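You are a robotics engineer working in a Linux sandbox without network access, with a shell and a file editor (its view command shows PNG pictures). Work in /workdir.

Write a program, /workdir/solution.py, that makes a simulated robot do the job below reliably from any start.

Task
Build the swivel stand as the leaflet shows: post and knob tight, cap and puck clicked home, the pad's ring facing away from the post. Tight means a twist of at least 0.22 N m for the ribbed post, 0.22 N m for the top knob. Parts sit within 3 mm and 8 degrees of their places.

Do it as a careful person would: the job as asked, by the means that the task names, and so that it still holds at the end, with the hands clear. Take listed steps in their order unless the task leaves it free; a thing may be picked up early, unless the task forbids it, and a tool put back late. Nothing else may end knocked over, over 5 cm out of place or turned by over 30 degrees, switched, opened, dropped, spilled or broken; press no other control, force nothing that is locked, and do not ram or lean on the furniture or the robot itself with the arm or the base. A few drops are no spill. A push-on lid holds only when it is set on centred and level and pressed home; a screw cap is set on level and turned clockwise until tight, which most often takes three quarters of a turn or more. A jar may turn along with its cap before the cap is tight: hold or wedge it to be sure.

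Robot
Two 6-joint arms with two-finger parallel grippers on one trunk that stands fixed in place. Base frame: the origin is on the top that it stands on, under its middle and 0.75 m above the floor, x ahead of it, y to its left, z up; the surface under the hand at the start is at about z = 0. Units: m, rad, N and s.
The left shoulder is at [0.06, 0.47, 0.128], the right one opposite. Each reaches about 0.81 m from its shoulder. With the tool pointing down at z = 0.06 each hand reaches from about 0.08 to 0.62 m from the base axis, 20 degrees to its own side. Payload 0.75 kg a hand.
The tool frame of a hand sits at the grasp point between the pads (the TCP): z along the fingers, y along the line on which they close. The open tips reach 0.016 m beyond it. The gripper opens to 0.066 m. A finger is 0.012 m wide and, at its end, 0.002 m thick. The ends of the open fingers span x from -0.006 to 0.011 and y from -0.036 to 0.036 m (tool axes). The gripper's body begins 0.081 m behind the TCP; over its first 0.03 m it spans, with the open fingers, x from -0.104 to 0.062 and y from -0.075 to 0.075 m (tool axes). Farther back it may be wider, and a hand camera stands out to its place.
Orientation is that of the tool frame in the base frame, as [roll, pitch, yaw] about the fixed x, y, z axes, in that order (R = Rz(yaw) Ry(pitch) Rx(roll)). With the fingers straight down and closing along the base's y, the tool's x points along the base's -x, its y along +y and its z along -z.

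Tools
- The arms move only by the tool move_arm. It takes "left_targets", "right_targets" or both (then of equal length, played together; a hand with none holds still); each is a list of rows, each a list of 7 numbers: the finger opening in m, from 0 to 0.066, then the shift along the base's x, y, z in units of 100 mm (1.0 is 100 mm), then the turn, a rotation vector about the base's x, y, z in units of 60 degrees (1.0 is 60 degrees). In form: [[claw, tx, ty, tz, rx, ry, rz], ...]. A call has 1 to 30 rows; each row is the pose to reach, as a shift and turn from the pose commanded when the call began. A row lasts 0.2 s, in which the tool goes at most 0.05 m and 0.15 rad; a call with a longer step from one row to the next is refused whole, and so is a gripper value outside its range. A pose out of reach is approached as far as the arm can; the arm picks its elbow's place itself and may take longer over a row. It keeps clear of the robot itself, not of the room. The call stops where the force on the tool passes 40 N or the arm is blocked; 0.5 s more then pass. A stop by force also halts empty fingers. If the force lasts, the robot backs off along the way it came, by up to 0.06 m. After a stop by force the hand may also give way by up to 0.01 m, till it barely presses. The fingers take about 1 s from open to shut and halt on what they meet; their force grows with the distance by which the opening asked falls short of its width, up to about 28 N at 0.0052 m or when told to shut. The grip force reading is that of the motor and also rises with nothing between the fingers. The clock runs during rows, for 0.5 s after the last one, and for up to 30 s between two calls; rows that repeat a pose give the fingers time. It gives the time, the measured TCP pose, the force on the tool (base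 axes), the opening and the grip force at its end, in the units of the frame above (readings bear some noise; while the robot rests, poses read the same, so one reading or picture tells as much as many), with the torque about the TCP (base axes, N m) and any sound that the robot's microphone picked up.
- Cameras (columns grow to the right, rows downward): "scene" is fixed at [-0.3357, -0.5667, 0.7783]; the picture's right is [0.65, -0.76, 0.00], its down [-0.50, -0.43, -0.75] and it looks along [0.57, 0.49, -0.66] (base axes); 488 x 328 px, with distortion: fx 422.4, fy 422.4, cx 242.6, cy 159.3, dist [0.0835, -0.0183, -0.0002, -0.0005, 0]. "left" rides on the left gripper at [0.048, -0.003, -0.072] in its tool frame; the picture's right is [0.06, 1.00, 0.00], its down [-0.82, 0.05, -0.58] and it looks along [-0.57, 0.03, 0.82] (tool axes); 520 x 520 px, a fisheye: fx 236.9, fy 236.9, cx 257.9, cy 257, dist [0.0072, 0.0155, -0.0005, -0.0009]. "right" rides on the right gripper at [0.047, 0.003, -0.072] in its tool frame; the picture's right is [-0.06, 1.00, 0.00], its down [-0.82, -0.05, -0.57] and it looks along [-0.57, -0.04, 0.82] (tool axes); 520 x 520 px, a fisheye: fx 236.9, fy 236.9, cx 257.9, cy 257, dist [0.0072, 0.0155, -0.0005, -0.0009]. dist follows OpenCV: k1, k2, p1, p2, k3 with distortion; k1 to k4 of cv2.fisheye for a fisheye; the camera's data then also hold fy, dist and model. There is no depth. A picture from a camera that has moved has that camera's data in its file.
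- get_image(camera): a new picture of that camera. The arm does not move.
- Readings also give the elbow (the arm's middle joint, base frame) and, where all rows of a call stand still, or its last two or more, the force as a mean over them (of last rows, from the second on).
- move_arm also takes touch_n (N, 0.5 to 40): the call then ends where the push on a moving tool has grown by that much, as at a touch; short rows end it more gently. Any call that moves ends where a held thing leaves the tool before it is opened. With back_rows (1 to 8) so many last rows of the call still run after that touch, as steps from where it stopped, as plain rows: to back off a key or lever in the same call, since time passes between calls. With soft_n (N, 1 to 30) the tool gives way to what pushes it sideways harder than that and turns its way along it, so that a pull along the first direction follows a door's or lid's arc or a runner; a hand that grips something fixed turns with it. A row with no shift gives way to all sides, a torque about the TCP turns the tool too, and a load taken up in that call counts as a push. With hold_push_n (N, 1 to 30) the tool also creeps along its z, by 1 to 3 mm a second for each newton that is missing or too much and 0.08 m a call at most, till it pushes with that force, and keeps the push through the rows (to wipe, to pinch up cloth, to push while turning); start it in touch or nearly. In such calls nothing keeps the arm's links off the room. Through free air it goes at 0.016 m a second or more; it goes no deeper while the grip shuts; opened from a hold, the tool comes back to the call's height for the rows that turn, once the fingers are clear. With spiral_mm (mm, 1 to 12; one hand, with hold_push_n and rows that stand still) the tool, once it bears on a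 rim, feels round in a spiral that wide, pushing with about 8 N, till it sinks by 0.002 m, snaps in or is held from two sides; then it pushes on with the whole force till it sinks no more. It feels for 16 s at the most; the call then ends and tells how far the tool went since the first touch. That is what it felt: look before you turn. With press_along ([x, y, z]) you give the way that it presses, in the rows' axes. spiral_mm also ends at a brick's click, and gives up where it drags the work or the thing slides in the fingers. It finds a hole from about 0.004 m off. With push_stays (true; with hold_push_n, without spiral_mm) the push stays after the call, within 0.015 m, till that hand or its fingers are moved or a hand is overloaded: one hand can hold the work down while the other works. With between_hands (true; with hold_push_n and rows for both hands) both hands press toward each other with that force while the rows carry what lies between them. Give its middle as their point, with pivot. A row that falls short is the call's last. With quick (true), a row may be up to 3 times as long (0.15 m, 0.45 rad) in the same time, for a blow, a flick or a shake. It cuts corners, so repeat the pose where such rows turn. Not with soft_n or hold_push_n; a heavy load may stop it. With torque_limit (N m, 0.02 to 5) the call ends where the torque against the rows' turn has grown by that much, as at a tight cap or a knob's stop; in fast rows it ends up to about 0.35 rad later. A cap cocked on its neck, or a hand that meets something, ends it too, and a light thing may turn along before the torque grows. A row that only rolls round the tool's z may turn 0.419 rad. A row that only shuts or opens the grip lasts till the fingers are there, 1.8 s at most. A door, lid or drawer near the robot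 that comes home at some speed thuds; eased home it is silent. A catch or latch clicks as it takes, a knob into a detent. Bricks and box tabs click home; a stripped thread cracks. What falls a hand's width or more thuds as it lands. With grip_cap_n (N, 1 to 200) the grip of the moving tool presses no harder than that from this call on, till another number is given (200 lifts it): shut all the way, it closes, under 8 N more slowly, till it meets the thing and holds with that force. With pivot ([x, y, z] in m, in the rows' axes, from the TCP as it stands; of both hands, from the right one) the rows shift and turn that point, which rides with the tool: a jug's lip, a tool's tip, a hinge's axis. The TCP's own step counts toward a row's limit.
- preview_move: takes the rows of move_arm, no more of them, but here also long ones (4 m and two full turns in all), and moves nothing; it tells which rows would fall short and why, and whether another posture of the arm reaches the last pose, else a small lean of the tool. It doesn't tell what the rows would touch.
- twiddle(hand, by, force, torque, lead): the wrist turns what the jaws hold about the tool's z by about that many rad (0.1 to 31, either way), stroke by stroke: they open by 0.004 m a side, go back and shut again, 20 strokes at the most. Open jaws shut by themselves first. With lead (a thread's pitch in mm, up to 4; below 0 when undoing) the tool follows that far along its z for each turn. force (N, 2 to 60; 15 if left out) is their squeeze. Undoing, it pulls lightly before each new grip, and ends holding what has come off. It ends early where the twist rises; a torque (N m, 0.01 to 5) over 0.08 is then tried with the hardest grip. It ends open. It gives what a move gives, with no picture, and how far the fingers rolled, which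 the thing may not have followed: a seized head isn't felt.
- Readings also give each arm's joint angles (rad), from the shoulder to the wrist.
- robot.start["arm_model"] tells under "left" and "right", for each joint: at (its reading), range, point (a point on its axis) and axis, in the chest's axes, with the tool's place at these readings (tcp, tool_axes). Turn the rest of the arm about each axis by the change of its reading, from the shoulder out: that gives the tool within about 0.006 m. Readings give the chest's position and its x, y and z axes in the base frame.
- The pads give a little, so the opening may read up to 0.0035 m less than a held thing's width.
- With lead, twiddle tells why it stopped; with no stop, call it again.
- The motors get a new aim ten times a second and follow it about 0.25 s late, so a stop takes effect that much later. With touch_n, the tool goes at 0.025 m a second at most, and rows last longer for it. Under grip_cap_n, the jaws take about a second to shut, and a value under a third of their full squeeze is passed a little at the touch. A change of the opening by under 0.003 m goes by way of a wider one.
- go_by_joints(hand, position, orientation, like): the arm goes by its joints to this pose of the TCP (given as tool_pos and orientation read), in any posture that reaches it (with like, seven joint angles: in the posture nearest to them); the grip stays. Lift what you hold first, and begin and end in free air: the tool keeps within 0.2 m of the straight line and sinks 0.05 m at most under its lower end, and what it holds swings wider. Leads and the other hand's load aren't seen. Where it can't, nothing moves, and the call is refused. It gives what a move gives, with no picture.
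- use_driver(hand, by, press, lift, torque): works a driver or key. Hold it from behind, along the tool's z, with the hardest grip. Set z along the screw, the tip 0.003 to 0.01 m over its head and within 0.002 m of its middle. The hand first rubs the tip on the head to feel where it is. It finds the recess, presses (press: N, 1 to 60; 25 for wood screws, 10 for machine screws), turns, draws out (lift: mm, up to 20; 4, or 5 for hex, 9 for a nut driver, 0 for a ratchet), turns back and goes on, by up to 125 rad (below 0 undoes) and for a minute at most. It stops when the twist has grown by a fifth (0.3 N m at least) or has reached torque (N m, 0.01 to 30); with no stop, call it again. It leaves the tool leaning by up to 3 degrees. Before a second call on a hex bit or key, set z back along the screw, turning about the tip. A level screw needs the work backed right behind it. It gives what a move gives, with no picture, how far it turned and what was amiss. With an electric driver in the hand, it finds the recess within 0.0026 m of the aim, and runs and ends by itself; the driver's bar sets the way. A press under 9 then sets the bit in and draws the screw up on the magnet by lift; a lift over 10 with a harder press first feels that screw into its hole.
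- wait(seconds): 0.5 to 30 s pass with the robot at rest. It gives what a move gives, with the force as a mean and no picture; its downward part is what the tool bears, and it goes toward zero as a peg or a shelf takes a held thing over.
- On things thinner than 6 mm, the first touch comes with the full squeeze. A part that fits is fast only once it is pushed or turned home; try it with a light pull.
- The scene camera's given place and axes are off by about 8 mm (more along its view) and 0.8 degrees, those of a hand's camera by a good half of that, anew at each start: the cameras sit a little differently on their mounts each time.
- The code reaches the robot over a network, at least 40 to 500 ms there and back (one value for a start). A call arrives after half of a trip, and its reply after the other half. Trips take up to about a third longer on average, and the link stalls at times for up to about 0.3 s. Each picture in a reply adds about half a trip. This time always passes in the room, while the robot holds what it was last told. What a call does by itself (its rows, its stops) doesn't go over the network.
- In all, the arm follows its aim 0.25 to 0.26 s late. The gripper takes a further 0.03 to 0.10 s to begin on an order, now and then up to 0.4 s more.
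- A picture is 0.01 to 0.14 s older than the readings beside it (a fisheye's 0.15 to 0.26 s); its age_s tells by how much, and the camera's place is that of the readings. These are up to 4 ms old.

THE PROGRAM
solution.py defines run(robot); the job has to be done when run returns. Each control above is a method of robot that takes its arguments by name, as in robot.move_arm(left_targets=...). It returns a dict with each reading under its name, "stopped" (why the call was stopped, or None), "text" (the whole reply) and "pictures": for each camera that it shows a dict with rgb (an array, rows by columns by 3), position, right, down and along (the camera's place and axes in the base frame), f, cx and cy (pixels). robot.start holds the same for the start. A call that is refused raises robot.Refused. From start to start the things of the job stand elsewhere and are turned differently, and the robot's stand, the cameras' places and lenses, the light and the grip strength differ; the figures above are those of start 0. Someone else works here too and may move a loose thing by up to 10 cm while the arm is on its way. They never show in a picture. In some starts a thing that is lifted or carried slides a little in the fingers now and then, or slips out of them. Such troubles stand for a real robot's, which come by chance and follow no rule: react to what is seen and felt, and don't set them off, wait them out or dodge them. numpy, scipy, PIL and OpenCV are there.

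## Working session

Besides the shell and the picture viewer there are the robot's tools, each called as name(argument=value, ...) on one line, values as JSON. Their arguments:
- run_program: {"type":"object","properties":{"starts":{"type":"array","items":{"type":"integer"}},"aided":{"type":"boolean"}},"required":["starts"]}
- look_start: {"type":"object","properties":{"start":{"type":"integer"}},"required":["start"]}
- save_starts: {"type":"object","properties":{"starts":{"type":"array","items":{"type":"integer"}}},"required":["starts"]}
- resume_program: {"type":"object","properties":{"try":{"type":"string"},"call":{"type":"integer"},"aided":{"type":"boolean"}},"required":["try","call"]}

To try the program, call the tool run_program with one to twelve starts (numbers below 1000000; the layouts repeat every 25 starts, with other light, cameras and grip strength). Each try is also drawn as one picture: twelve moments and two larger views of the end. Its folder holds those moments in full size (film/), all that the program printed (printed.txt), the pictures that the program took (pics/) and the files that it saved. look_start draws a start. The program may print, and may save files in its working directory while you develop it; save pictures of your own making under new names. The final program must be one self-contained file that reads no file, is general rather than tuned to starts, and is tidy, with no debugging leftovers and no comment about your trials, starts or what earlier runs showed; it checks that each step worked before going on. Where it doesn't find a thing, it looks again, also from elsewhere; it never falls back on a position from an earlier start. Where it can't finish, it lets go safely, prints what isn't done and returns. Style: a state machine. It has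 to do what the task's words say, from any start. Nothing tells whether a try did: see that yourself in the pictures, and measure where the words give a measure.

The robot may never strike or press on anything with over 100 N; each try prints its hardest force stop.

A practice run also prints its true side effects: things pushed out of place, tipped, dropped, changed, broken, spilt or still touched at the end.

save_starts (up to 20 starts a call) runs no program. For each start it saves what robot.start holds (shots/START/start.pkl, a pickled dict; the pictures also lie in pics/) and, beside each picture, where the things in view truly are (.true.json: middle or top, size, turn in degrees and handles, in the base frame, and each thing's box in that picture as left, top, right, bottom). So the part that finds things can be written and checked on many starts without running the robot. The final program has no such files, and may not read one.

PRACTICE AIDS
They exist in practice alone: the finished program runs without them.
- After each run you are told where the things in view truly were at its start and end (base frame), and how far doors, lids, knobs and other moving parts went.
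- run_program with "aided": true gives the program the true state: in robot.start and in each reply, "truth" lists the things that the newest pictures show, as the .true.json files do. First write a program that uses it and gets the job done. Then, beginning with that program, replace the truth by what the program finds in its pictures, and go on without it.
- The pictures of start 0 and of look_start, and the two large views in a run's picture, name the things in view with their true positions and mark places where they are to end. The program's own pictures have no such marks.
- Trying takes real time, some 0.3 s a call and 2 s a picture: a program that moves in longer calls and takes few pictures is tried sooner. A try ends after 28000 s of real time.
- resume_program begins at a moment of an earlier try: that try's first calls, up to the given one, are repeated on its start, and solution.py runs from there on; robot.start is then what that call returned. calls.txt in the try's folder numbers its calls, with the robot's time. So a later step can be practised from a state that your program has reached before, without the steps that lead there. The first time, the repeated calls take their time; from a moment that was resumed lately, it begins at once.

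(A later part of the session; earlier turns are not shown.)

View /workdir/runs/042_start200/film.png

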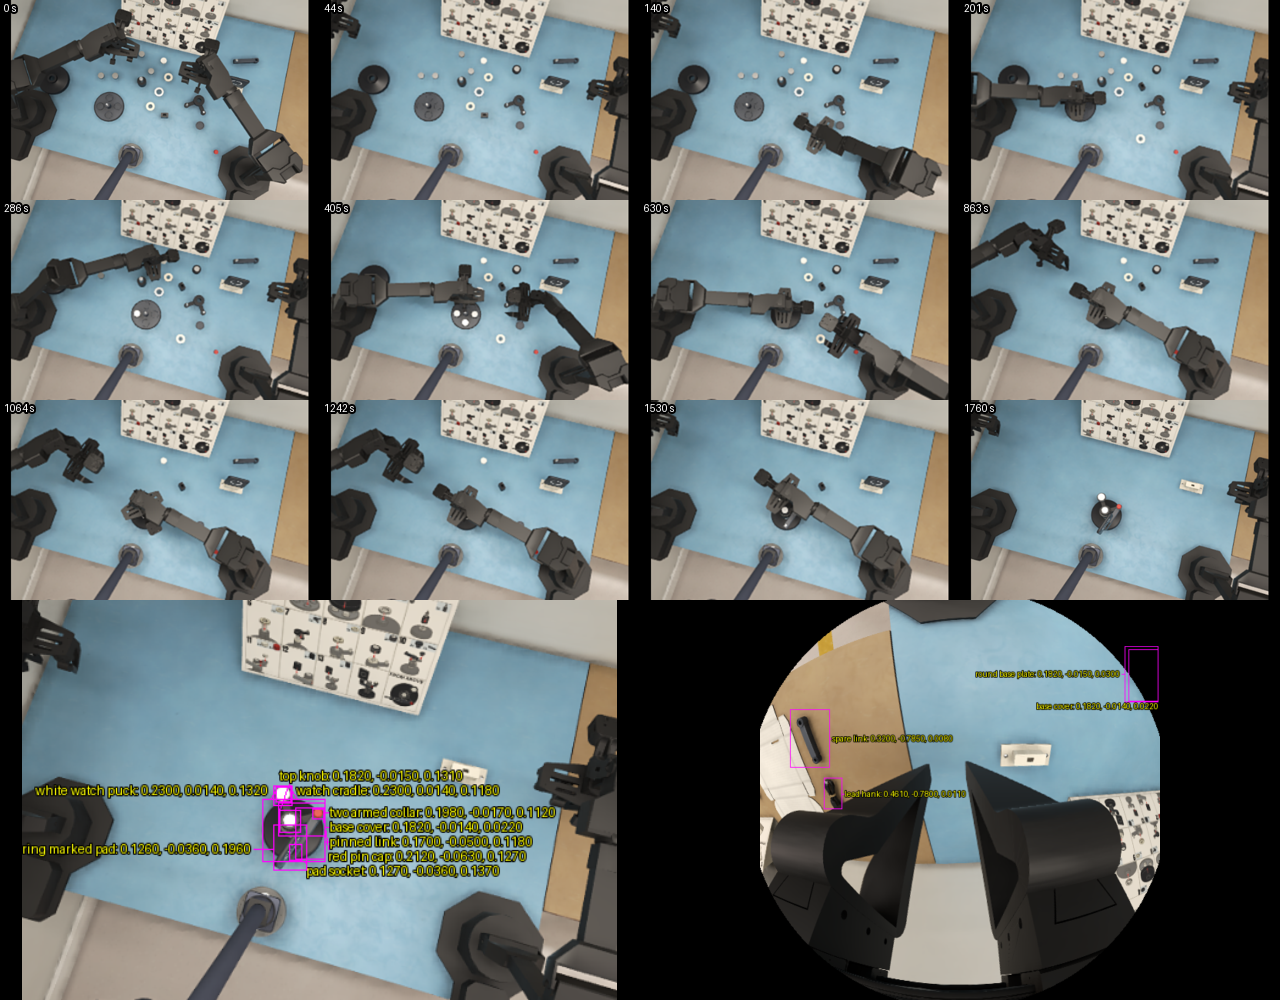

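run_program(starts=[205,206,207,208,209,210,211,212,213,214,215,216])

```text
start 205: the program ran to its end; ended at 1439 s after 999 calls; force stops 0; side effects: none; picture: runs/043_start205/film.png
truly, at the start (base frame, m): round base plate middle [0.202, 0.157, 0.03], turned -74.0 degrees; steel slug middle [0.447, 0.263, 0.007], turned -30.0 degrees; steel slug middle [0.433, 0.162, 0.007], turned 156.0 degrees; steel slug middle [0.35, -0.136, 0.007], turned -99.0 degrees; steel slug middle [0.394, 0.298, 0.007], turned 3.0 degrees; base cover middle [0.242, 0.46, 0.017], turned -144.0 degrees; silver trim ring middle [0.296, -0.02, 0.004], turned -103.0 degrees; white glide ring middle [0.224, -0.097, 0.004], turned -125.0 degrees; white glide ring middle [0.423, 0.029, 0.004], turned 107.0 degrees; two armed collar middle [0.148, -0.261, 0.017], turned -80.0 degrees; pinned link middle [0.504, -0.349, 0.014], turned 113.0 degrees; pad socket middle [0.259, -0.164, 0.018], turned -97.0 degrees; ring marked pad middle [0.405, -0.343, 0.069], turned -90.0 degrees; watch cradle middle [0.297, -0.396, 0.013], turned -110.0 degrees; ribbed post middle [0.149, 0.297, 0.043], turned 114.0 degrees; top knob middle [0.428, -0.154, 0.01], turned -133.0 degrees
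truly, at the end (base frame, m): round base plate middle [0.178, -0.01, 0.03], turned -93.0 degrees; base cover middle [0.178, -0.01, 0.022], turned 146.0 degrees; silver trim ring middle [0.177, -0.01, 0.043], turned -141.0 degrees; white glide ring middle [0.178, -0.01, 0.117], turned -114.0 degrees; white glide ring middle [0.178, -0.009, 0.091], turned 73.0 degrees; two armed collar middle [0.193, -0.011, 0.112], turned -16.0 degrees; pinned link middle [0.168, -0.043, 0.118], turned -18.0 degrees; pad socket middle [0.125, -0.03, 0.137], turned 162.0 degrees; ring marked pad middle [0.124, -0.03, 0.196], turned -17.0 degrees; watch cradle middle [0.224, 0.02, 0.118], turned -1.0 degrees; ribbed post middle [0.178, -0.01, 0.09], turned 74.0 degrees; top knob middle [0.178, -0.01, 0.131], turned -126.0 degrees; red pin cap middle [0.21, -0.057, 0.127], turned 41.0 degrees; white watch puck middle [0.224, 0.02, 0.132], turned -35.0 degrees; spare link middle [0.32, -0.785, 0.008], turned 4.0 degrees; lead hank middle [0.461, -0.78, 0.011], turned -5.0 degrees
The post is tight, with a twist of 0.39 N m.
The knob is tight, with a twist of 0.37 N m.
The stand is built.

start 206: the program ran to its end; ended at 1744 s after 1007 calls; force stops 0; side effects: none; picture: runs/043_start206/film.png
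truly, at the start (base frame, m): round base plate middle [0.307, 0.028, 0.03], turned -90.0 degrees; steel slug middle [0.282, -0.138, 0.007], turned 121.0 degrees; steel slug middle [0.098, 0.256, 0.007], turned -59.0 degrees; steel slug middle [0.183, -0.037, 0.007], turned -35.0 degrees; steel slug middle [0.139, 0.039, 0.007], turned -130.0 degrees; base cover middle [0.383, 0.414, 0.017], turned 128.0 degrees; silver trim ring middle [0.281, 0.205, 0.004], turned -149.0 degrees; white glide ring middle [0.369, -0.172, 0.004], turned 118.0 degrees; white glide ring middle [0.229, -0.378, 0.004], turned 100.0 degrees; two armed collar middle [0.051, -0.113, 0.017], turned -6.0 degrees; pinned link middle [0.303, -0.311, 0.014], turned 178.0 degrees; pad socket middle [0.353, -0.241, 0.018], turned -13.0 degrees; ring marked pad middle [0.405, -0.343, 0.069], turned -90.0 degrees; watch cradle middle [0.523, -0.256, 0.013], turned 143.0 degrees; ribbed post middle [0.372, 0.142, 0.043], turned -117.0 degrees; top knob middle [0.125, -0.244, 0.01], turned 124.0 degrees
truly, at the end (base frame, m): round base plate middle [0.218, -0.01, 0.03], turned -42.0 degrees; base cover middle [0.217, -0.01, 0.022], turned 133.0 degrees; silver trim ring middle [0.217, -0.01, 0.043], turned -90.0 degrees; white glide ring middle [0.218, -0.01, 0.091], turned -142.0 degrees; white glide ring middle [0.218, -0.01, 0.117], turned -144.0 degrees; two armed collar middle [0.223, 0.005, 0.112], turned 61.0 degrees; pinned link middle [0.249, -0.028, 0.118], turned 60.0 degrees; pad socket middle [0.227, -0.067, 0.137], turned -120.0 degrees; ring marked pad middle [0.227, -0.067, 0.196], turned 60.0 degrees; watch cradle middle [0.199, 0.041, 0.118], turned -171.0 degrees; ribbed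 post middle [0.218, -0.01, 0.09], turned -101.0 degrees; top knob middle [0.218, -0.01, 0.131], turned -179.0 degrees; red pin cap middle [0.271, 0.011, 0.127], turned -89.0 degrees; white watch puck middle [0.199, 0.041, 0.132], turned 13.0 degrees; spare link middle [0.32, -0.785, 0.008], turned 4.0 degrees; lead hank middle [0.461, -0.78, 0.011], turned -5.0 degrees
The post is tight, with a twist of 0.61 N m.
Setback: the stand has moved.
The knob is tight, with a twist of 0.38 N m.
The stand is built.

start 207: the program ran to its end; ended at 1476 s after 1050 calls; force stops 0; side effects: none; picture: runs/043_start207/film.png
truly, at the start (base frame, m): round base plate middle [0.278, -0.009, 0.03], turned 1.0 degrees; steel slug middle [0.431, 0.141, 0.007], turned 48.0 degrees; steel slug middle [0.475, 0.273, 0.007], turned -172.0 degrees; steel slug middle [0.4, -0.053, 0.007], turned -65.0 degrees; steel slug middle [0.174, 0.15, 0.007], turned 23.0 degrees; base cover middle [0.251, 0.406, 0.017], turned -160.0 degrees; silver trim ring middle [0.43, 0.075, 0.004], turned 179.0 degrees; white glide ring middle [0.085, 0.024, 0.004], turned -43.0 degrees; white glide ring middle [0.26, 0.15, 0.004], turned -60.0 degrees; two armed collar middle [0.154, -0.35, 0.017], turned -2.0 degrees; pinned link middle [0.35, -0.285, 0.014], turned -89.0 degrees; pad socket middle [0.24, -0.123, 0.018], turned -74.0 degrees; ring marked pad middle [0.405, -0.343, 0.069], turned -90.0 degrees; watch cradle middle [0.275, -0.207, 0.013], turned 33.0 degrees; ribbed post middle [0.385, 0.239, 0.043], turned -96.0 degrees; top knob middle [0.346, -0.142, 0.01], turned -66.0 degrees
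truly, at the end (base frame, m): round base plate middle [0.202, -0.006, 0.03], turned 0.0 degrees; base cover middle [0.202, -0.007, 0.022], turned 155.0 degrees; white glide ring middle [0.202, -0.006, 0.117], turned -94.0 degrees; two armed collar middle [0.218, -0.005, 0.112], turned -6.0 degrees; pinned link middle [0.198, -0.042, 0.118], turned -6.0 degrees; pad socket middle [0.153, -0.038, 0.137], turned 174.0 degrees; ring marked pad middle [0.152, -0.038, 0.196], turned -6.0 degrees; watch cradle middle [0.242, 0.032, 0.118], turned 51.0 degrees; top knob middle [0.202, -0.006, 0.131], turned -63.0 degrees; red pin cap middle [0.243, -0.046, 0.127], turned -64.0 degrees; white watch puck middle [0.242, 0.032, 0.132], turned 103.0 degrees; spare link middle [0.32, -0.785, 0.008], turned 4.0 degrees; lead hank middle [0.461, -0.78, 0.011], turned -5.0 degrees
The post is tight, with a twist of 0.38 N m.
Setback: the fingers missed the glide.
The knob is tight, with a twist of 0.46 N m.
Setback: the pad sticks on its way down.
The stand is built.

start 208: the program ran to its end; ended at 1529 s after 970 calls; force stops 0; side effects: none; picture: runs/043_start208/film.png
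truly, at the start (base frame, m): round base plate middle [0.35, 0.058, 0.03], turned 113.0 degrees; steel slug middle [0.56, 0.247, 0.007], turned 147.0 degrees; steel slug middle [0.283, 0.185, 0.007], turned 175.0 degrees; steel slug middle [0.228, 0.231, 0.007], turned -142.0 degrees; base cover middle [0.331, 0.353, 0.017], turned -94.0 degrees; silver trim ring middle [0.506, 0.365, 0.004], turned 18.0 degrees; white glide ring middle [0.146, -0.325, 0.004], turned 42.0 degrees; white glide ring middle [0.222, -0.059, 0.004], turned -67.0 degrees; two armed collar middle [0.171, 0.134, 0.017], turned 176.0 degrees; pinned link middle [0.208, -0.195, 0.014], turned -121.0 degrees; pad socket middle [0.399, -0.229, 0.018], turned 179.0 degrees; ring marked pad middle [0.405, -0.343, 0.069], turned -90.0 degrees; watch cradle middle [0.326, -0.254, 0.013], turned -99.0 degrees; ribbed post middle [0.341, 0.22, 0.043], turned -110.0 degrees; top knob middle [0.164, 0.035, 0.01], turned 110.0 degrees; red pin cap middle [0.338, -0.074, 0.006], turned -153.0 degrees
truly, at the end (base frame, m): round base plate middle [0.207, -0.012, 0.03], turned 87.0 degrees; base cover middle [0.207, -0.012, 0.022], turned -147.0 degrees; silver trim ring middle [0.207, -0.012, 0.043], turned -45.0 degrees; white glide ring middle [0.207, -0.012, 0.117], turned 54.0 degrees; two armed collar middle [0.223, -0.015, 0.112], turned -23.0 degrees; pinned link middle [0.193, -0.045, 0.118], turned -23.0 degrees; pad socket middle [0.151, -0.028, 0.137], turned 157.0 degrees; ring marked pad middle [0.15, -0.028, 0.196], turned -23.0 degrees; watch cradle middle [0.257, 0.012, 0.118], turned 99.0 degrees; ribbed post middle [0.207, -0.012, 0.09], turned -153.0 degrees; top knob middle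 [0.207, -0.012, 0.131], turned 99.0 degrees; red pin cap middle [0.234, -0.062, 0.127], turned -71.0 degrees; white watch puck middle [0.257, 0.012, 0.132], turned 159.0 degrees; spare link middle [0.32, -0.785, 0.008], turned 4.0 degrees; lead hank middle [0.461, -0.78, 0.011], turned -5.0 degrees
The post is tight, with a twist of 0.34 N m.
The knob is tight, with a twist of 0.37 N m.
The stand is built.

start 209: the program ran to its end; ended at 1797 s after 994 calls; force stops 0; side effects: none; picture: runs/043_start209/film.png
truly, at the start (base frame, m): round base plate middle [0.299, 0.051, 0.03], turned -96.0 degrees; steel slug middle [0.057, 0.088, 0.007], turned 131.0 degrees; steel slug middle [0.171, 0.026, 0.007], turned -15.0 degrees; steel slug middle [0.123, 0.12, 0.007], turned -2.0 degrees; steel slug middle [0.447, 0.11, 0.007], turned -143.0 degrees; base cover middle [0.175, 0.309, 0.017], turned -18.0 degrees; silver trim ring middle [0.353, 0.193, 0.004], turned 37.0 degrees; white glide ring middle [0.196, -0.083, 0.004], turned 118.0 degrees; white glide ring middle [0.226, -0.178, 0.004], turned -16.0 degrees; two armed collar middle [0.543, -0.257, 0.017], turned 19.0 degrees; pinned link middle [0.365, -0.477, 0.014], turned 75.0 degrees; pad socket middle [0.399, -0.225, 0.018], turned 179.0 degrees; ring marked pad middle [0.405, -0.343, 0.069], turned -90.0 degrees; watch cradle middle [0.388, -0.105, 0.013], turned 142.0 degrees; ribbed post middle [0.34, 0.406, 0.043], turned 175.0 degrees; top knob middle [0.078, -0.14, 0.01], turned 165.0 degrees
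truly, at the end (base frame, m): round base plate middle [0.205, -0.005, 0.03], turned -108.0 degrees; base cover middle [0.206, -0.005, 0.022], turned -94.0 degrees; silver trim ring middle [0.206, -0.005, 0.043], turned -6.0 degrees; white glide ring middle [0.206, -0.006, 0.117], turned 107.0 degrees; white glide ring middle [0.206, -0.005, 0.091], turned -8.0 degrees; two armed collar middle [0.222, -0.004, 0.112], turned -8.0 degrees; pinned link middle [0.201, -0.041, 0.118], turned -8.0 degrees; pad socket middle [0.156, -0.034, 0.137], turned 172.0 degrees; ring marked pad middle [0.155, -0.035, 0.196], turned -8.0 degrees; watch cradle middle [0.248, 0.032, 0.118], turned 160.0 degrees; ribbed post middle [0.205, -0.005, 0.09], turned 96.0 degrees; top knob middle [0.205, -0.005, 0.131], turned 145.0 degrees; red pin cap middle [0.245, -0.047, 0.127], turned -171.0 degrees; white watch puck middle [0.248, 0.032, 0.132], turned -179.0 degrees; spare link middle [0.32, -0.785, 0.008], turned 4.0 degrees; lead hank middle [0.461, -0.78, 0.011], turned -5.0 degrees
The post is tight, with a twist of 0.33 N m.
The knob is tight, with a twist of 0.44 N m.
The stand is built.

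start 210: the program ran to its end; ended at 1812 s after 1013 calls; force stops 0; side effects: none; picture: runs/043_start210/film.png
truly, at the start (base frame, m): round base plate middle [0.303, 0.052, 0.03], turned -91.0 degrees; steel slug middle [0.122, 0.08, 0.007], turned -12.0 degrees; steel slug middle [0.378, 0.201, 0.007], turned 10.0 degrees; steel slug middle [0.263, -0.098, 0.007], turned 64.0 degrees; steel slug middle [0.419, 0.001, 0.007], turned 24.0 degrees; base cover middle [0.133, 0.266, 0.017], turned 175.0 degrees; silver trim ring middle [0.288, 0.204, 0.004], turned -109.0 degrees; white glide ring middle [0.185, 0.044, 0.004], turned 0.0 degrees; white glide ring middle [0.127, -0.3, 0.004], turned 6.0 degrees; two armed collar middle [0.133, -0.111, 0.017], turned -21.0 degrees; pinned link middle [0.224, -0.449, 0.014], turned 36.0 degrees; pad socket middle [0.458, -0.235, 0.018], turned -42.0 degrees; ring marked pad middle [0.405, -0.343, 0.069], turned -90.0 degrees; watch cradle middle [0.331, -0.497, 0.013], turned -100.0 degrees; ribbed post middle [0.393, 0.381, 0.043], turned -72.0 degrees; top knob middle [0.261, -0.286, 0.01], turned 29.0 degrees
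truly, at the end (base frame, m): round base plate middle [0.204, -0.01, 0.03], turned -109.0 degrees; base cover middle [0.205, -0.01, 0.022], turned -178.0 degrees; silver trim ring middle [0.204, -0.01, 0.043], turned -152.0 degrees; white glide ring middle [0.204, -0.01, 0.117], turned 14.0 degrees; two armed collar middle [0.22, -0.013, 0.112], turned -22.0 degrees; pinned link middle [0.191, -0.045, 0.118], turned -20.0 degrees; pad socket middle [0.148, -0.029, 0.137], turned -20.0 degrees; ring marked pad middle [0.147, -0.029, 0.196], turned -20.0 degrees; watch cradle middle [0.253, 0.016, 0.118], turned 111.0 degrees; ribbed post middle [0.204, -0.01, 0.09], turned -159.0 degrees; top knob middle [0.204, -0.01, 0.131], turned 37.0 degrees; red pin cap middle [0.232, -0.06, 0.127], turned 127.0 degrees; white watch puck middle [0.253, 0.016, 0.132], turned 53.0 degrees; spare link middle [0.32, -0.785, 0.008], turned 4.0 degrees; lead hank middle [0.461, -0.78, 0.011], turned -5.0 degrees
Setback: the cover is not where it was.
The post is tight, with a twist of 0.65 N m.
The knob is tight, with a twist of 0.46 N m.
Setback: the cap has shifted in the fingers.
The stand is built.

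start 211: the program ran to its end; ended at 1353 s after 945 calls; force stops 0; side effects: none; picture: runs/043_start211/film.png
truly, at the start (base frame, m): round base plate middle [0.162, 0.007, 0.03], turned -172.0 degrees; steel slug middle [0.457, 0.14, 0.007], turned -124.0 degrees; steel slug middle [0.251, 0.137, 0.007], turned -76.0 degrees; steel slug middle [0.186, 0.224, 0.007], turned -69.0 degrees; steel slug middle [0.28, -0.056, 0.007], turned -45.0 degrees; base cover middle [0.347, 0.371, 0.017], turned 22.0 degrees; silver trim ring middle [0.314, 0.229, 0.004], turned 136.0 degrees; white glide ring middle [0.512, -0.246, 0.004], turned -10.0 degrees; white glide ring middle [0.457, -0.02, 0.004], turned 146.0 degrees; two armed collar middle [0.334, -0.162, 0.017], turned -19.0 degrees; pinned link middle [0.253, -0.293, 0.014], turned -51.0 degrees; pad socket middle [0.345, -0.382, 0.018], turned 77.0 degrees; ring marked pad middle [0.405, -0.343, 0.069], turned -90.0 degrees; watch cradle middle [0.072, -0.287, 0.013], turned 91.0 degrees; ribbed post middle [0.383, 0.072, 0.043], turned -167.0 degrees; top knob middle [0.202, -0.13, 0.01], turned 80.0 degrees
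truly, at the end (base frame, m): round base plate middle [0.192, -0.006, 0.03], turned -168.0 degrees; base cover middle [0.193, -0.006, 0.022], turned -38.0 degrees; silver trim ring middle [0.193, -0.006, 0.043], turned 101.0 degrees; white glide ring middle [0.192, -0.006, 0.117], turned 47.0 degrees; two armed collar middle [0.208, -0.008, 0.112], turned -20.0 degrees; pinned link middle [0.18, -0.039, 0.118], turned -20.0 degrees; pad socket middle [0.138, -0.024, 0.137], turned 160.0 degrees; ring marked pad middle [0.136, -0.023, 0.196], turned -20.0 degrees; watch cradle middle [0.24, 0.021, 0.118], turned 71.0 degrees; ribbed post middle [0.192, -0.006, 0.09], turned 142.0 degrees; top knob middle [0.192, -0.006, 0.131], turned -152.0 degrees; red pin cap middle [0.222, -0.055, 0.127], turned -107.0 degrees; white watch puck middle [0.24, 0.021, 0.132], turned 34.0 degrees; spare link middle [0.32, -0.785, 0.008], turned 4.0 degrees; lead hank middle [0.461, -0.78, 0.011], turned -5.0 degrees
Setback: the left arm stopped in row 9 (left hand): the held thing left the tool; the commanded pose is now the measured one.
The post is tight, with a twist of 0.36 N m.
The knob is tight, with a twist of 0.49 N m.
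Setback: the cap has shifted in the fingers.
The stand is built.

start 212: the program ran to its end; ended at 1544 s after 964 calls; force stops 0; side effects: none; picture: runs/043_start212/film.png
truly, at the start (base frame, m): round base plate middle [0.363, -0.003, 0.03], turned 52.0 degrees; steel slug middle [0.318, 0.141, 0.007], turned -76.0 degrees; steel slug middle [0.158, 0.169, 0.007], turned 20.0 degrees; steel slug middle [0.118, 0.055, 0.007], turned 166.0 degrees; steel slug middle [0.438, 0.441, 0.007], turned 66.0 degrees; base cover middle [0.231, 0.386, 0.017], turned 161.0 degrees; silver trim ring middle [0.284, 0.254, 0.004], turned -49.0 degrees; white glide ring middle [0.197, 0.104, 0.004], turned -8.0 degrees; white glide ring middle [0.369, -0.147, 0.004], turned -57.0 degrees; two armed collar middle [0.164, -0.063, 0.017], turned 169.0 degrees; pinned link middle [0.165, -0.246, 0.014], turned 60.0 degrees; pad socket middle [0.32, -0.247, 0.018], turned 130.0 degrees; ring marked pad middle [0.405, -0.343, 0.069], turned -90.0 degrees; watch cradle middle [0.28, -0.353, 0.013], turned -119.0 degrees; ribbed post middle [0.384, 0.229, 0.043], turned 111.0 degrees; top knob middle [0.452, -0.136, 0.01], turned -172.0 degrees
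truly, at the end (base frame, m): round base plate middle [0.211, -0.021, 0.03], turned 72.0 degrees; base cover middle [0.211, -0.021, 0.022], turned 103.0 degrees; silver trim ring middle [0.211, -0.022, 0.043], turned -77.0 degrees; white glide ring middle [0.211, -0.021, 0.091], turned -45.0 degrees; white glide ring middle [0.211, -0.021, 0.117], turned -31.0 degrees; two armed collar middle [0.227, -0.021, 0.112], turned -9.0 degrees; pinned link middle [0.205, -0.057, 0.118], turned -10.0 degrees; pad socket middle [0.161, -0.049, 0.137], turned 170.0 degrees; ring marked pad middle [0.159, -0.049, 0.196], turned -10.0 degrees; watch cradle middle [0.253, 0.014, 0.118], turned -108.0 degrees; ribbed post middle [0.211, -0.021, 0.09], turned 46.0 degrees; top knob middle [0.211, -0.021, 0.131], turned -172.0 degrees; red pin cap middle [0.249, -0.064, 0.127], turned 22.0 degrees; white watch puck middle [0.253, 0.014, 0.132], turned 160.0 degrees; spare link middle [0.32, -0.785, 0.008], turned 4.0 degrees; lead hank middle [0.461, -0.78, 0.011], turned -5.0 degrees
The post is tight, with a twist of 0.33 N m.
The knob is tight, with a twist of 0.42 N m.
The stand is built.

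start 213: the program ran to its end; ended at 1591 s after 1043 calls; force stops 0; side effects: none; picture: runs/043_start213/film.png
truly, at the start (base frame, m): round base plate middle [0.256, 0.081, 0.03], turned 56.0 degrees; steel slug middle [0.264, 0.261, 0.007], turned -67.0 degrees; steel slug middle [0.325, -0.053, 0.007], turned -136.0 degrees; steel slug middle [0.37, 0.229, 0.007], turned -37.0 degrees; steel slug middle [0.41, -0.026, 0.007], turned -157.0 degrees; base cover middle [0.441, 0.434, 0.017], turned 118.0 degrees; silver trim ring middle [0.152, 0.305, 0.004], turned 84.0 degrees; white glide ring middle [0.494, -0.194, 0.004], turned 92.0 degrees; white glide ring middle [0.431, -0.143, 0.004], turned -99.0 degrees; two armed collar middle [0.308, -0.23, 0.017], turned 169.0 degrees; pinned link middle [0.584, -0.218, 0.014], turned 39.0 degrees; pad socket middle [0.514, -0.331, 0.018], turned -156.0 degrees; ring marked pad middle [0.405, -0.343, 0.069], turned -90.0 degrees; watch cradle middle [0.239, -0.364, 0.013], turned -35.0 degrees; ribbed post middle [0.082, 0.242, 0.043], turned 164.0 degrees; top knob middle [0.079, -0.121, 0.01], turned 4.0 degrees
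truly, at the end (base frame, m): round base plate middle [0.181, 0.013, 0.03], turned 39.0 degrees; base cover middle [0.18, 0.012, 0.022], turned 34.0 degrees; silver trim ring middle [0.181, 0.013, 0.043], turned 80.0 degrees; white glide ring middle [0.181, 0.013, 0.117], turned -174.0 degrees; white glide ring middle [0.181, 0.013, 0.091], turned -85.0 degrees; two armed collar middle [0.197, 0.016, 0.112], turned 2.0 degrees; pinned link middle [0.182, -0.024, 0.118], turned 3.0 degrees; pad socket middle [0.137, -0.026, 0.137], turned -177.0 degrees; ring marked pad middle [0.136, -0.026, 0.196], turned 3.0 degrees; watch cradle middle [0.216, 0.056, 0.118], turned -33.0 degrees; ribbed post middle [0.181, 0.013, 0.09], turned 145.0 degrees; top knob middle [0.181, 0.013, 0.131], turned -24.0 degrees; red pin cap middle [0.227, -0.022, 0.127], turned -149.0 degrees; white watch puck middle [0.216, 0.056, 0.132], turned 1.0 degrees; spare link middle [0.32, -0.785, 0.008], turned 4.0 degrees; lead hank middle [0.461, -0.78, 0.011], turned -5.0 degrees
The post is tight, with a twist of 0.34 N m.
The knob is tight, with a twist of 0.42 N m.
Setback: the socket sticks on its way down.
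The stand is built.

start 214: the program ran to its end; ended at 1564 s after 970 calls; force stops 0; side effects: none; picture: runs/043_start214/film.png
truly, at the start (base frame, m): round base plate middle [0.305, 0.037, 0.03], turned -90.0 degrees; steel slug middle [0.389, 0.172, 0.007], turned 34.0 degrees; steel slug middle [0.315, 0.218, 0.007], turned 129.0 degrees; steel slug middle [0.221, 0.171, 0.007], turned -101.0 degrees; steel slug middle [0.358, 0.297, 0.007], turned -167.0 degrees; base cover middle [0.253, 0.358, 0.017], turned -1.0 degrees; silver trim ring middle [0.427, 0.248, 0.004], turned -101.0 degrees; white glide ring middle [0.45, 0.066, 0.004], turned -18.0 degrees; white glide ring middle [0.193, 0.077, 0.004], turned 12.0 degrees; two armed collar middle [0.397, -0.133, 0.017], turned 41.0 degrees; pinned link middle [0.28, -0.24, 0.014], turned 111.0 degrees; pad socket middle [0.241, -0.112, 0.018], turned -154.0 degrees; ring marked pad middle [0.405, -0.343, 0.069], turned -90.0 degrees; watch cradle middle [0.453, -0.237, 0.013], turned 59.0 degrees; ribbed post middle [0.42, -0.001, 0.043], turned 50.0 degrees; top knob middle [0.507, -0.172, 0.01], turned 157.0 degrees
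truly, at the end (base frame, m): round base plate middle [0.169, 0.01, 0.03], turned -110.0 degrees; base cover middle [0.169, 0.011, 0.022], turned -51.0 degrees; silver trim ring middle [0.169, 0.011, 0.043], turned -151.0 degrees; white glide ring middle [0.169, 0.01, 0.117], turned -53.0 degrees; white glide ring middle [0.17, 0.011, 0.091], turned 1.0 degrees; two armed collar middle [0.185, 0.011, 0.112], turned -7.0 degrees; pinned link middle [0.165, -0.026, 0.118], turned -7.0 degrees; pad socket middle [0.12, -0.021, 0.137], turned 173.0 degrees; ring marked pad middle [0.118, -0.021, 0.196], turned -8.0 degrees; watch cradle middle [0.21, 0.048, 0.118], turned -130.0 degrees; ribbed post middle [0.169, 0.01, 0.09], turned 33.0 degrees; top knob middle [0.169, 0.01, 0.131], turned 97.0 degrees; red pin cap middle [0.209, -0.031, 0.127], turned 89.0 degrees; white watch puck middle [0.21, 0.048, 0.132], turned 1.0 degrees; spare link middle [0.32, -0.785, 0.008], turned 4.0 degrees; lead hank middle [0.461, -0.78, 0.011], turned -5.0 degrees
The post is tight, with a twist of 0.35 N m.
The knob is tight, with a twist of 0.41 N m.
The stand is built.

start 215: the program ran to its end; ended at 1742 s after 1036 calls; force stops 0; side effects: none; picture: runs/043_start215/film.png
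truly, at the start (base frame, m): round base plate middle [0.322, -0.082, 0.03], turned 12.0 degrees; steel slug middle [0.415, 0.26, 0.007], turned 107.0 degrees; steel slug middle [0.389, 0.314, 0.007], turned 56.0 degrees; steel slug middle [0.248, 0.163, 0.007], turned 0.0 degrees; steel slug middle [0.283, 0.069, 0.007], turned -108.0 degrees; base cover middle [0.175, 0.329, 0.017], turned 110.0 degrees; silver trim ring middle [0.434, 0.103, 0.004], turned -6.0 degrees; white glide ring middle [0.177, 0.14, 0.004], turned -177.0 degrees; white glide ring middle [0.107, -0.1, 0.004], turned 69.0 degrees; two armed collar middle [0.113, -0.322, 0.017], turned 143.0 degrees; pinned link middle [0.376, -0.457, 0.014], turned 161.0 degrees; pad socket middle [0.114, -0.212, 0.018], turned 137.0 degrees; ring marked pad middle [0.405, -0.343, 0.069], turned -90.0 degrees; watch cradle middle [0.286, -0.371, 0.013], turned 144.0 degrees; ribbed post middle [0.339, 0.426, 0.043], turned 46.0 degrees; top knob middle [0.482, -0.234, 0.01], turned 98.0 degrees
truly, at the end (base frame, m): round base plate middle [0.204, -0.013, 0.03], turned 13.0 degrees; base cover middle [0.205, -0.013, 0.022], turned 150.0 degrees; silver trim ring middle [0.204, -0.013, 0.043], turned -25.0 degrees; white glide ring middle [0.205, -0.013, 0.117], turned -130.0 degrees; white glide ring middle [0.204, -0.013, 0.091], turned 44.0 degrees; two armed collar middle [0.22, -0.011, 0.112], turned -5.0 degrees; pinned link middle [0.201, -0.048, 0.118], turned -6.0 degrees; pad socket middle [0.156, -0.043, 0.137], turned 175.0 degrees; ring marked pad middle [0.155, -0.043, 0.196], turned -5.0 degrees; watch cradle middle [0.244, 0.027, 0.118], turned 149.0 degrees; ribbed post middle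 [0.204, -0.013, 0.09], turned -38.0 degrees; top knob middle [0.204, -0.013, 0.131], turned -169.0 degrees; red pin cap middle [0.246, -0.052, 0.127], turned -160.0 degrees; white watch puck middle [0.244, 0.027, 0.132], turned -30.0 degrees; spare link middle [0.32, -0.785, 0.008], turned 4.0 degrees; lead hank middle [0.461, -0.78, 0.011], turned -5.0 degrees
The post is tight, with a twist of 0.39 N m.
The knob is tight, with a twist of 0.43 N m.
Setback: the cap has shifted in the fingers.
Setback: the cap has shifted in the fingers.
The stand is built.

start 216: the program ran to its end; ended at 1756 s after 946 calls; force stops 0; side effects: none; picture: runs/043_start216/film.png
truly, at the start (base frame, m): round base plate middle [0.3, 0.029, 0.03], turned -84.0 degrees; steel slug middle [0.528, 0.293, 0.007], turned 140.0 degrees; steel slug middle [0.059, 0.278, 0.007], turned -169.0 degrees; steel slug middle [0.353, 0.182, 0.007], turned 167.0 degrees; steel slug middle [0.201, 0.144, 0.007], turned 74.0 degrees; base cover middle [0.354, 0.35, 0.017], turned -50.0 degrees; silver trim ring middle [0.423, 0.044, 0.004], turned 154.0 degrees; white glide ring middle [0.2, -0.095, 0.004], turned -7.0 degrees; white glide ring middle [0.302, -0.295, 0.004], turned 42.0 degrees; two armed collar middle [0.304, -0.175, 0.017], turned -86.0 degrees; pinned link middle [0.163, -0.186, 0.014], turned -2.0 degrees; pad socket middle [0.086, -0.232, 0.018], turned 78.0 degrees; ring marked pad middle [0.405, -0.343, 0.069], turned -90.0 degrees; watch cradle middle [0.343, -0.429, 0.013], turned 50.0 degrees; ribbed post middle [0.136, 0.12, 0.043], turned 123.0 degrees; top knob middle [0.42, -0.107, 0.01], turned 129.0 degrees
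truly, at the end (base frame, m): round base plate middle [0.206, -0.009, 0.03], turned -108.0 degrees; base cover middle [0.206, -0.008, 0.022], turned -117.0 degrees; silver trim ring middle [0.206, -0.008, 0.043], turned 119.0 degrees; white glide ring middle [0.206, -0.009, 0.091], turned -5.0 degrees; white glide ring middle [0.206, -0.009, 0.117], turned 35.0 degrees; two armed collar middle [0.221, -0.012, 0.112], turned -21.0 degrees; pinned link middle [0.193, -0.042, 0.118], turned -22.0 degrees; pad socket middle [0.152, -0.025, 0.137], turned -22.0 degrees; ring marked pad middle [0.151, -0.025, 0.196], turned -22.0 degrees; watch cradle middle [0.254, 0.018, 0.118], turned 14.0 degrees; ribbed post middle [0.206, -0.009, 0.09], turned 99.0 degrees; top knob middle [0.206, -0.009, 0.131], turned 126.0 degrees; red pin cap middle [0.234, -0.058, 0.127], turned -145.0 degrees; white watch puck middle [0.254, 0.018, 0.132], turned -175.0 degrees; spare link middle [0.32, -0.785, 0.008], turned 4.0 degrees; lead hank middle [0.461, -0.78, 0.011], turned -5.0 degrees
Setback: the slug has shifted in the fingers.
Setback: the cover is not where it was.
The post is tight, with a twist of 0.46 N m.
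The knob is tight, with a twist of 0.38 N m.
The stand is built.
```

```bash
cd /workdir; export OPENBLAS_NUM_THREADS=1; python tmp/endv.py 043; cp tmp/a.png tmp/b.png; cat tmp/slugv.py; cat tmp/pics.py
```

```text
import sys; sys.path.insert(0,'/workdir/tmp')
from endv import *
ims=[]; END=eval(sys.argv[2])
for d,end in zip(sorted(glob.glob(f'runs/{run}_start*')),END):
    st=int(d.split('start')[1]); T=json.load(open(f'shots/{st%25}/pics/000_scene.true.json'))['things']
    at=lambda name:np.array(next(t['centre'] for t in T if t['name']==name)); P=pics(d)
    C=[json.load(open(f[:-3]+'json')) for n,f in P]; E=np.array([c['position'] for c in C]); A=np.array([c['along'] for c in C]); G=E+A*((0.03-E[:,2])/A[:,2])[:,None]
    pairs=[i for i in range(1,len(P)) if P[i][0]==P[i-1][0]+1 and P[i][1][-7]!=P[i-1][1][-7]]
    k=next(i for i in range(pairs[12],len(P)) if np.linalg.norm(G[i,:2]-at('base cover')[:2])<0.06 and E[i,2]<0.16 and i not in pairs and i+1 not in pairs)
    j=max(i for i in pairs if i<k); near=min((j,j-1),key=lambda i:np.linalg.norm(E[i,:2]-end)); far=2*j-1-near
    j=min(i for i in pairs if i>k); far2=max((j,j-1),key=lambda i:np.linalg.norm(E[i,:2]-end))
    for i in (far,far2):
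        im=upright(P[i][1],(*end,0.025),0.09); cv2.putText(im,f'{st} {P[i][0]}',(3,15),0,.5,(0,0,255)); ims.append(im)
while len(ims)%6: ims.append(0*im)
cv2.imwrite('tmp/a.png',np.vstack([np.hstack(ims[i:i+6]) for i in range(0,len(ims),6)]))
import sys,glob,cv2,numpy as np,os
d,a,b=sys.argv[1],int(sys.argv[2]),int(sys.argv[3]); k=int((sys.argv+[1])[4])
F=sorted((int(os.path.basename(f).split('_')[0]),f) for f in glob.glob(f'runs/{d}/pics/*.png')); F=[x for x in F if a<=x[0]<=b][::k]; ims=[]
for n,f in F:
    im=cv2.resize((255*(cv2.imread(f)[440:40:-1,460:60:-1]/255.)**.7).astype(np.uint8),(240,240),interpolation=cv2.INTER_AREA); cv2.putText(im,os.path.basename(f)[:-7],(3,15),0,.5,(0,0,255)); ims.append(im)
while len(ims)%5: ims.append(0*im)
cv2.imwrite('tmp/a.png',np.vstack([np.hstack(ims[i:i+5]) for i in range(0,len(ims),5)]))
```

View /workdir/tmp/b.png

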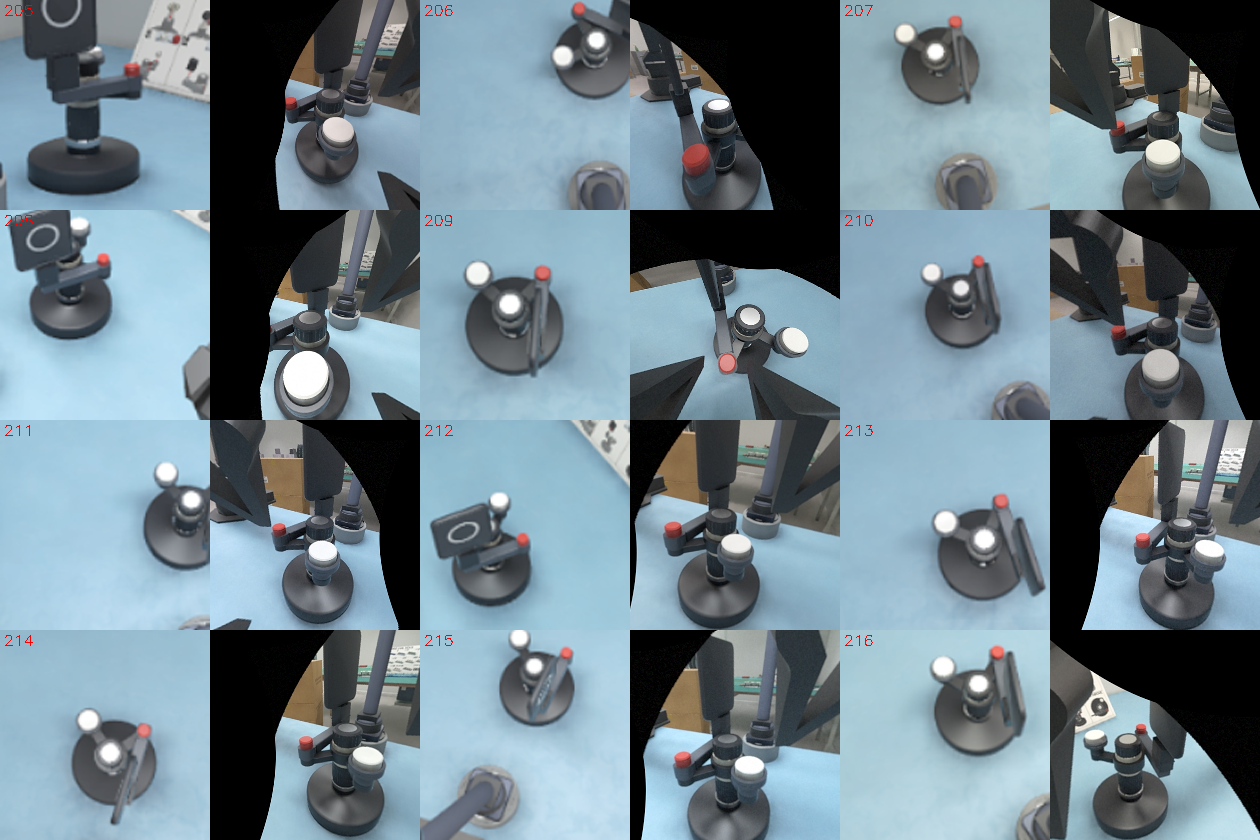

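View /workdir/runs/043_start206/film.png

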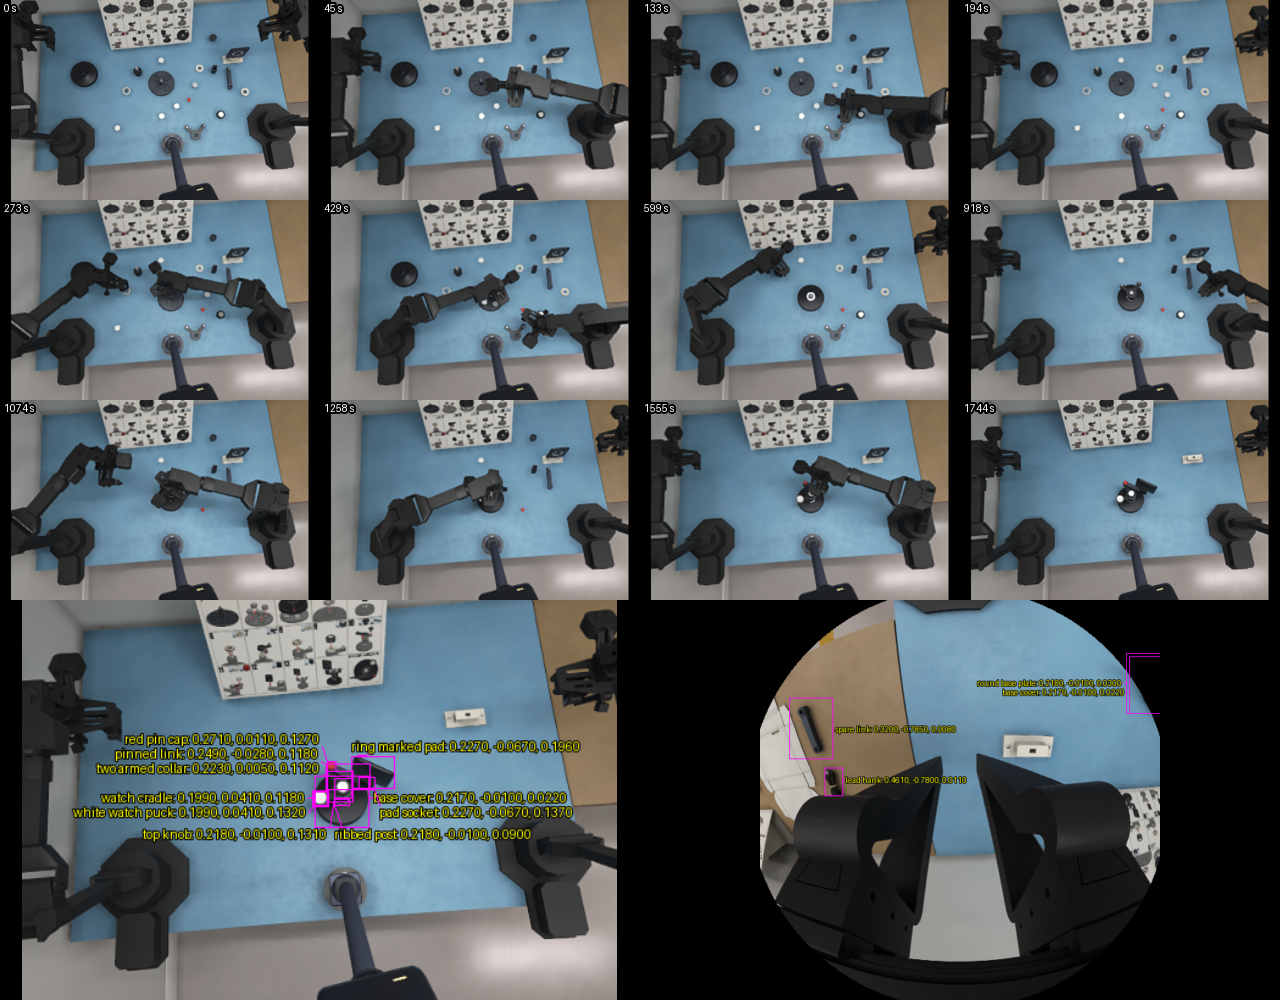

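```bash
cd /workdir; export OPENBLAS_NUM_THREADS=1
python tmp/slugv.py 042 "[(0.237,-0.021),(0.233,-0.03),(0.209,-0.005),(0.209,-0.007),(0.257,-0.021),(0.178,0.012),(0.209,-0.016),(0.182,-0.015),(0.252,-0.015),(0.243,-0.015),(0.236,-0.011),(0.243,-0.022)]"; cp tmp/a.png tmp/s42.png
python tmp/slugv.py 043 "[(0.178,-0.01),(0.218,-0.01),(0.202,-0.006),(0.207,-0.012),(0.205,-0.005),(0.204,-0.01),(0.192,-0.006),(0.211,-0.021),(0.181,0.013),(0.169,0.01),(0.204,-0.013),(0.206,-0.009)]"; cp tmp/a.png tmp/s43.png
grep -n -v "move_arm$\|get_image$" runs/042_start200/calls.txt | head; grep -n -v "move_arm$\|get_image$" runs/043_start211/calls.txt | head
```

```text
1:1 1.6 s go_by_joints
3:3 6.3 s go_by_joints
780:780 1367.3 s go_by_joints
1:1 1.6 s go_by_joints
3:3 4.9 s go_by_joints
101:101 205.3 s go_by_joints
```

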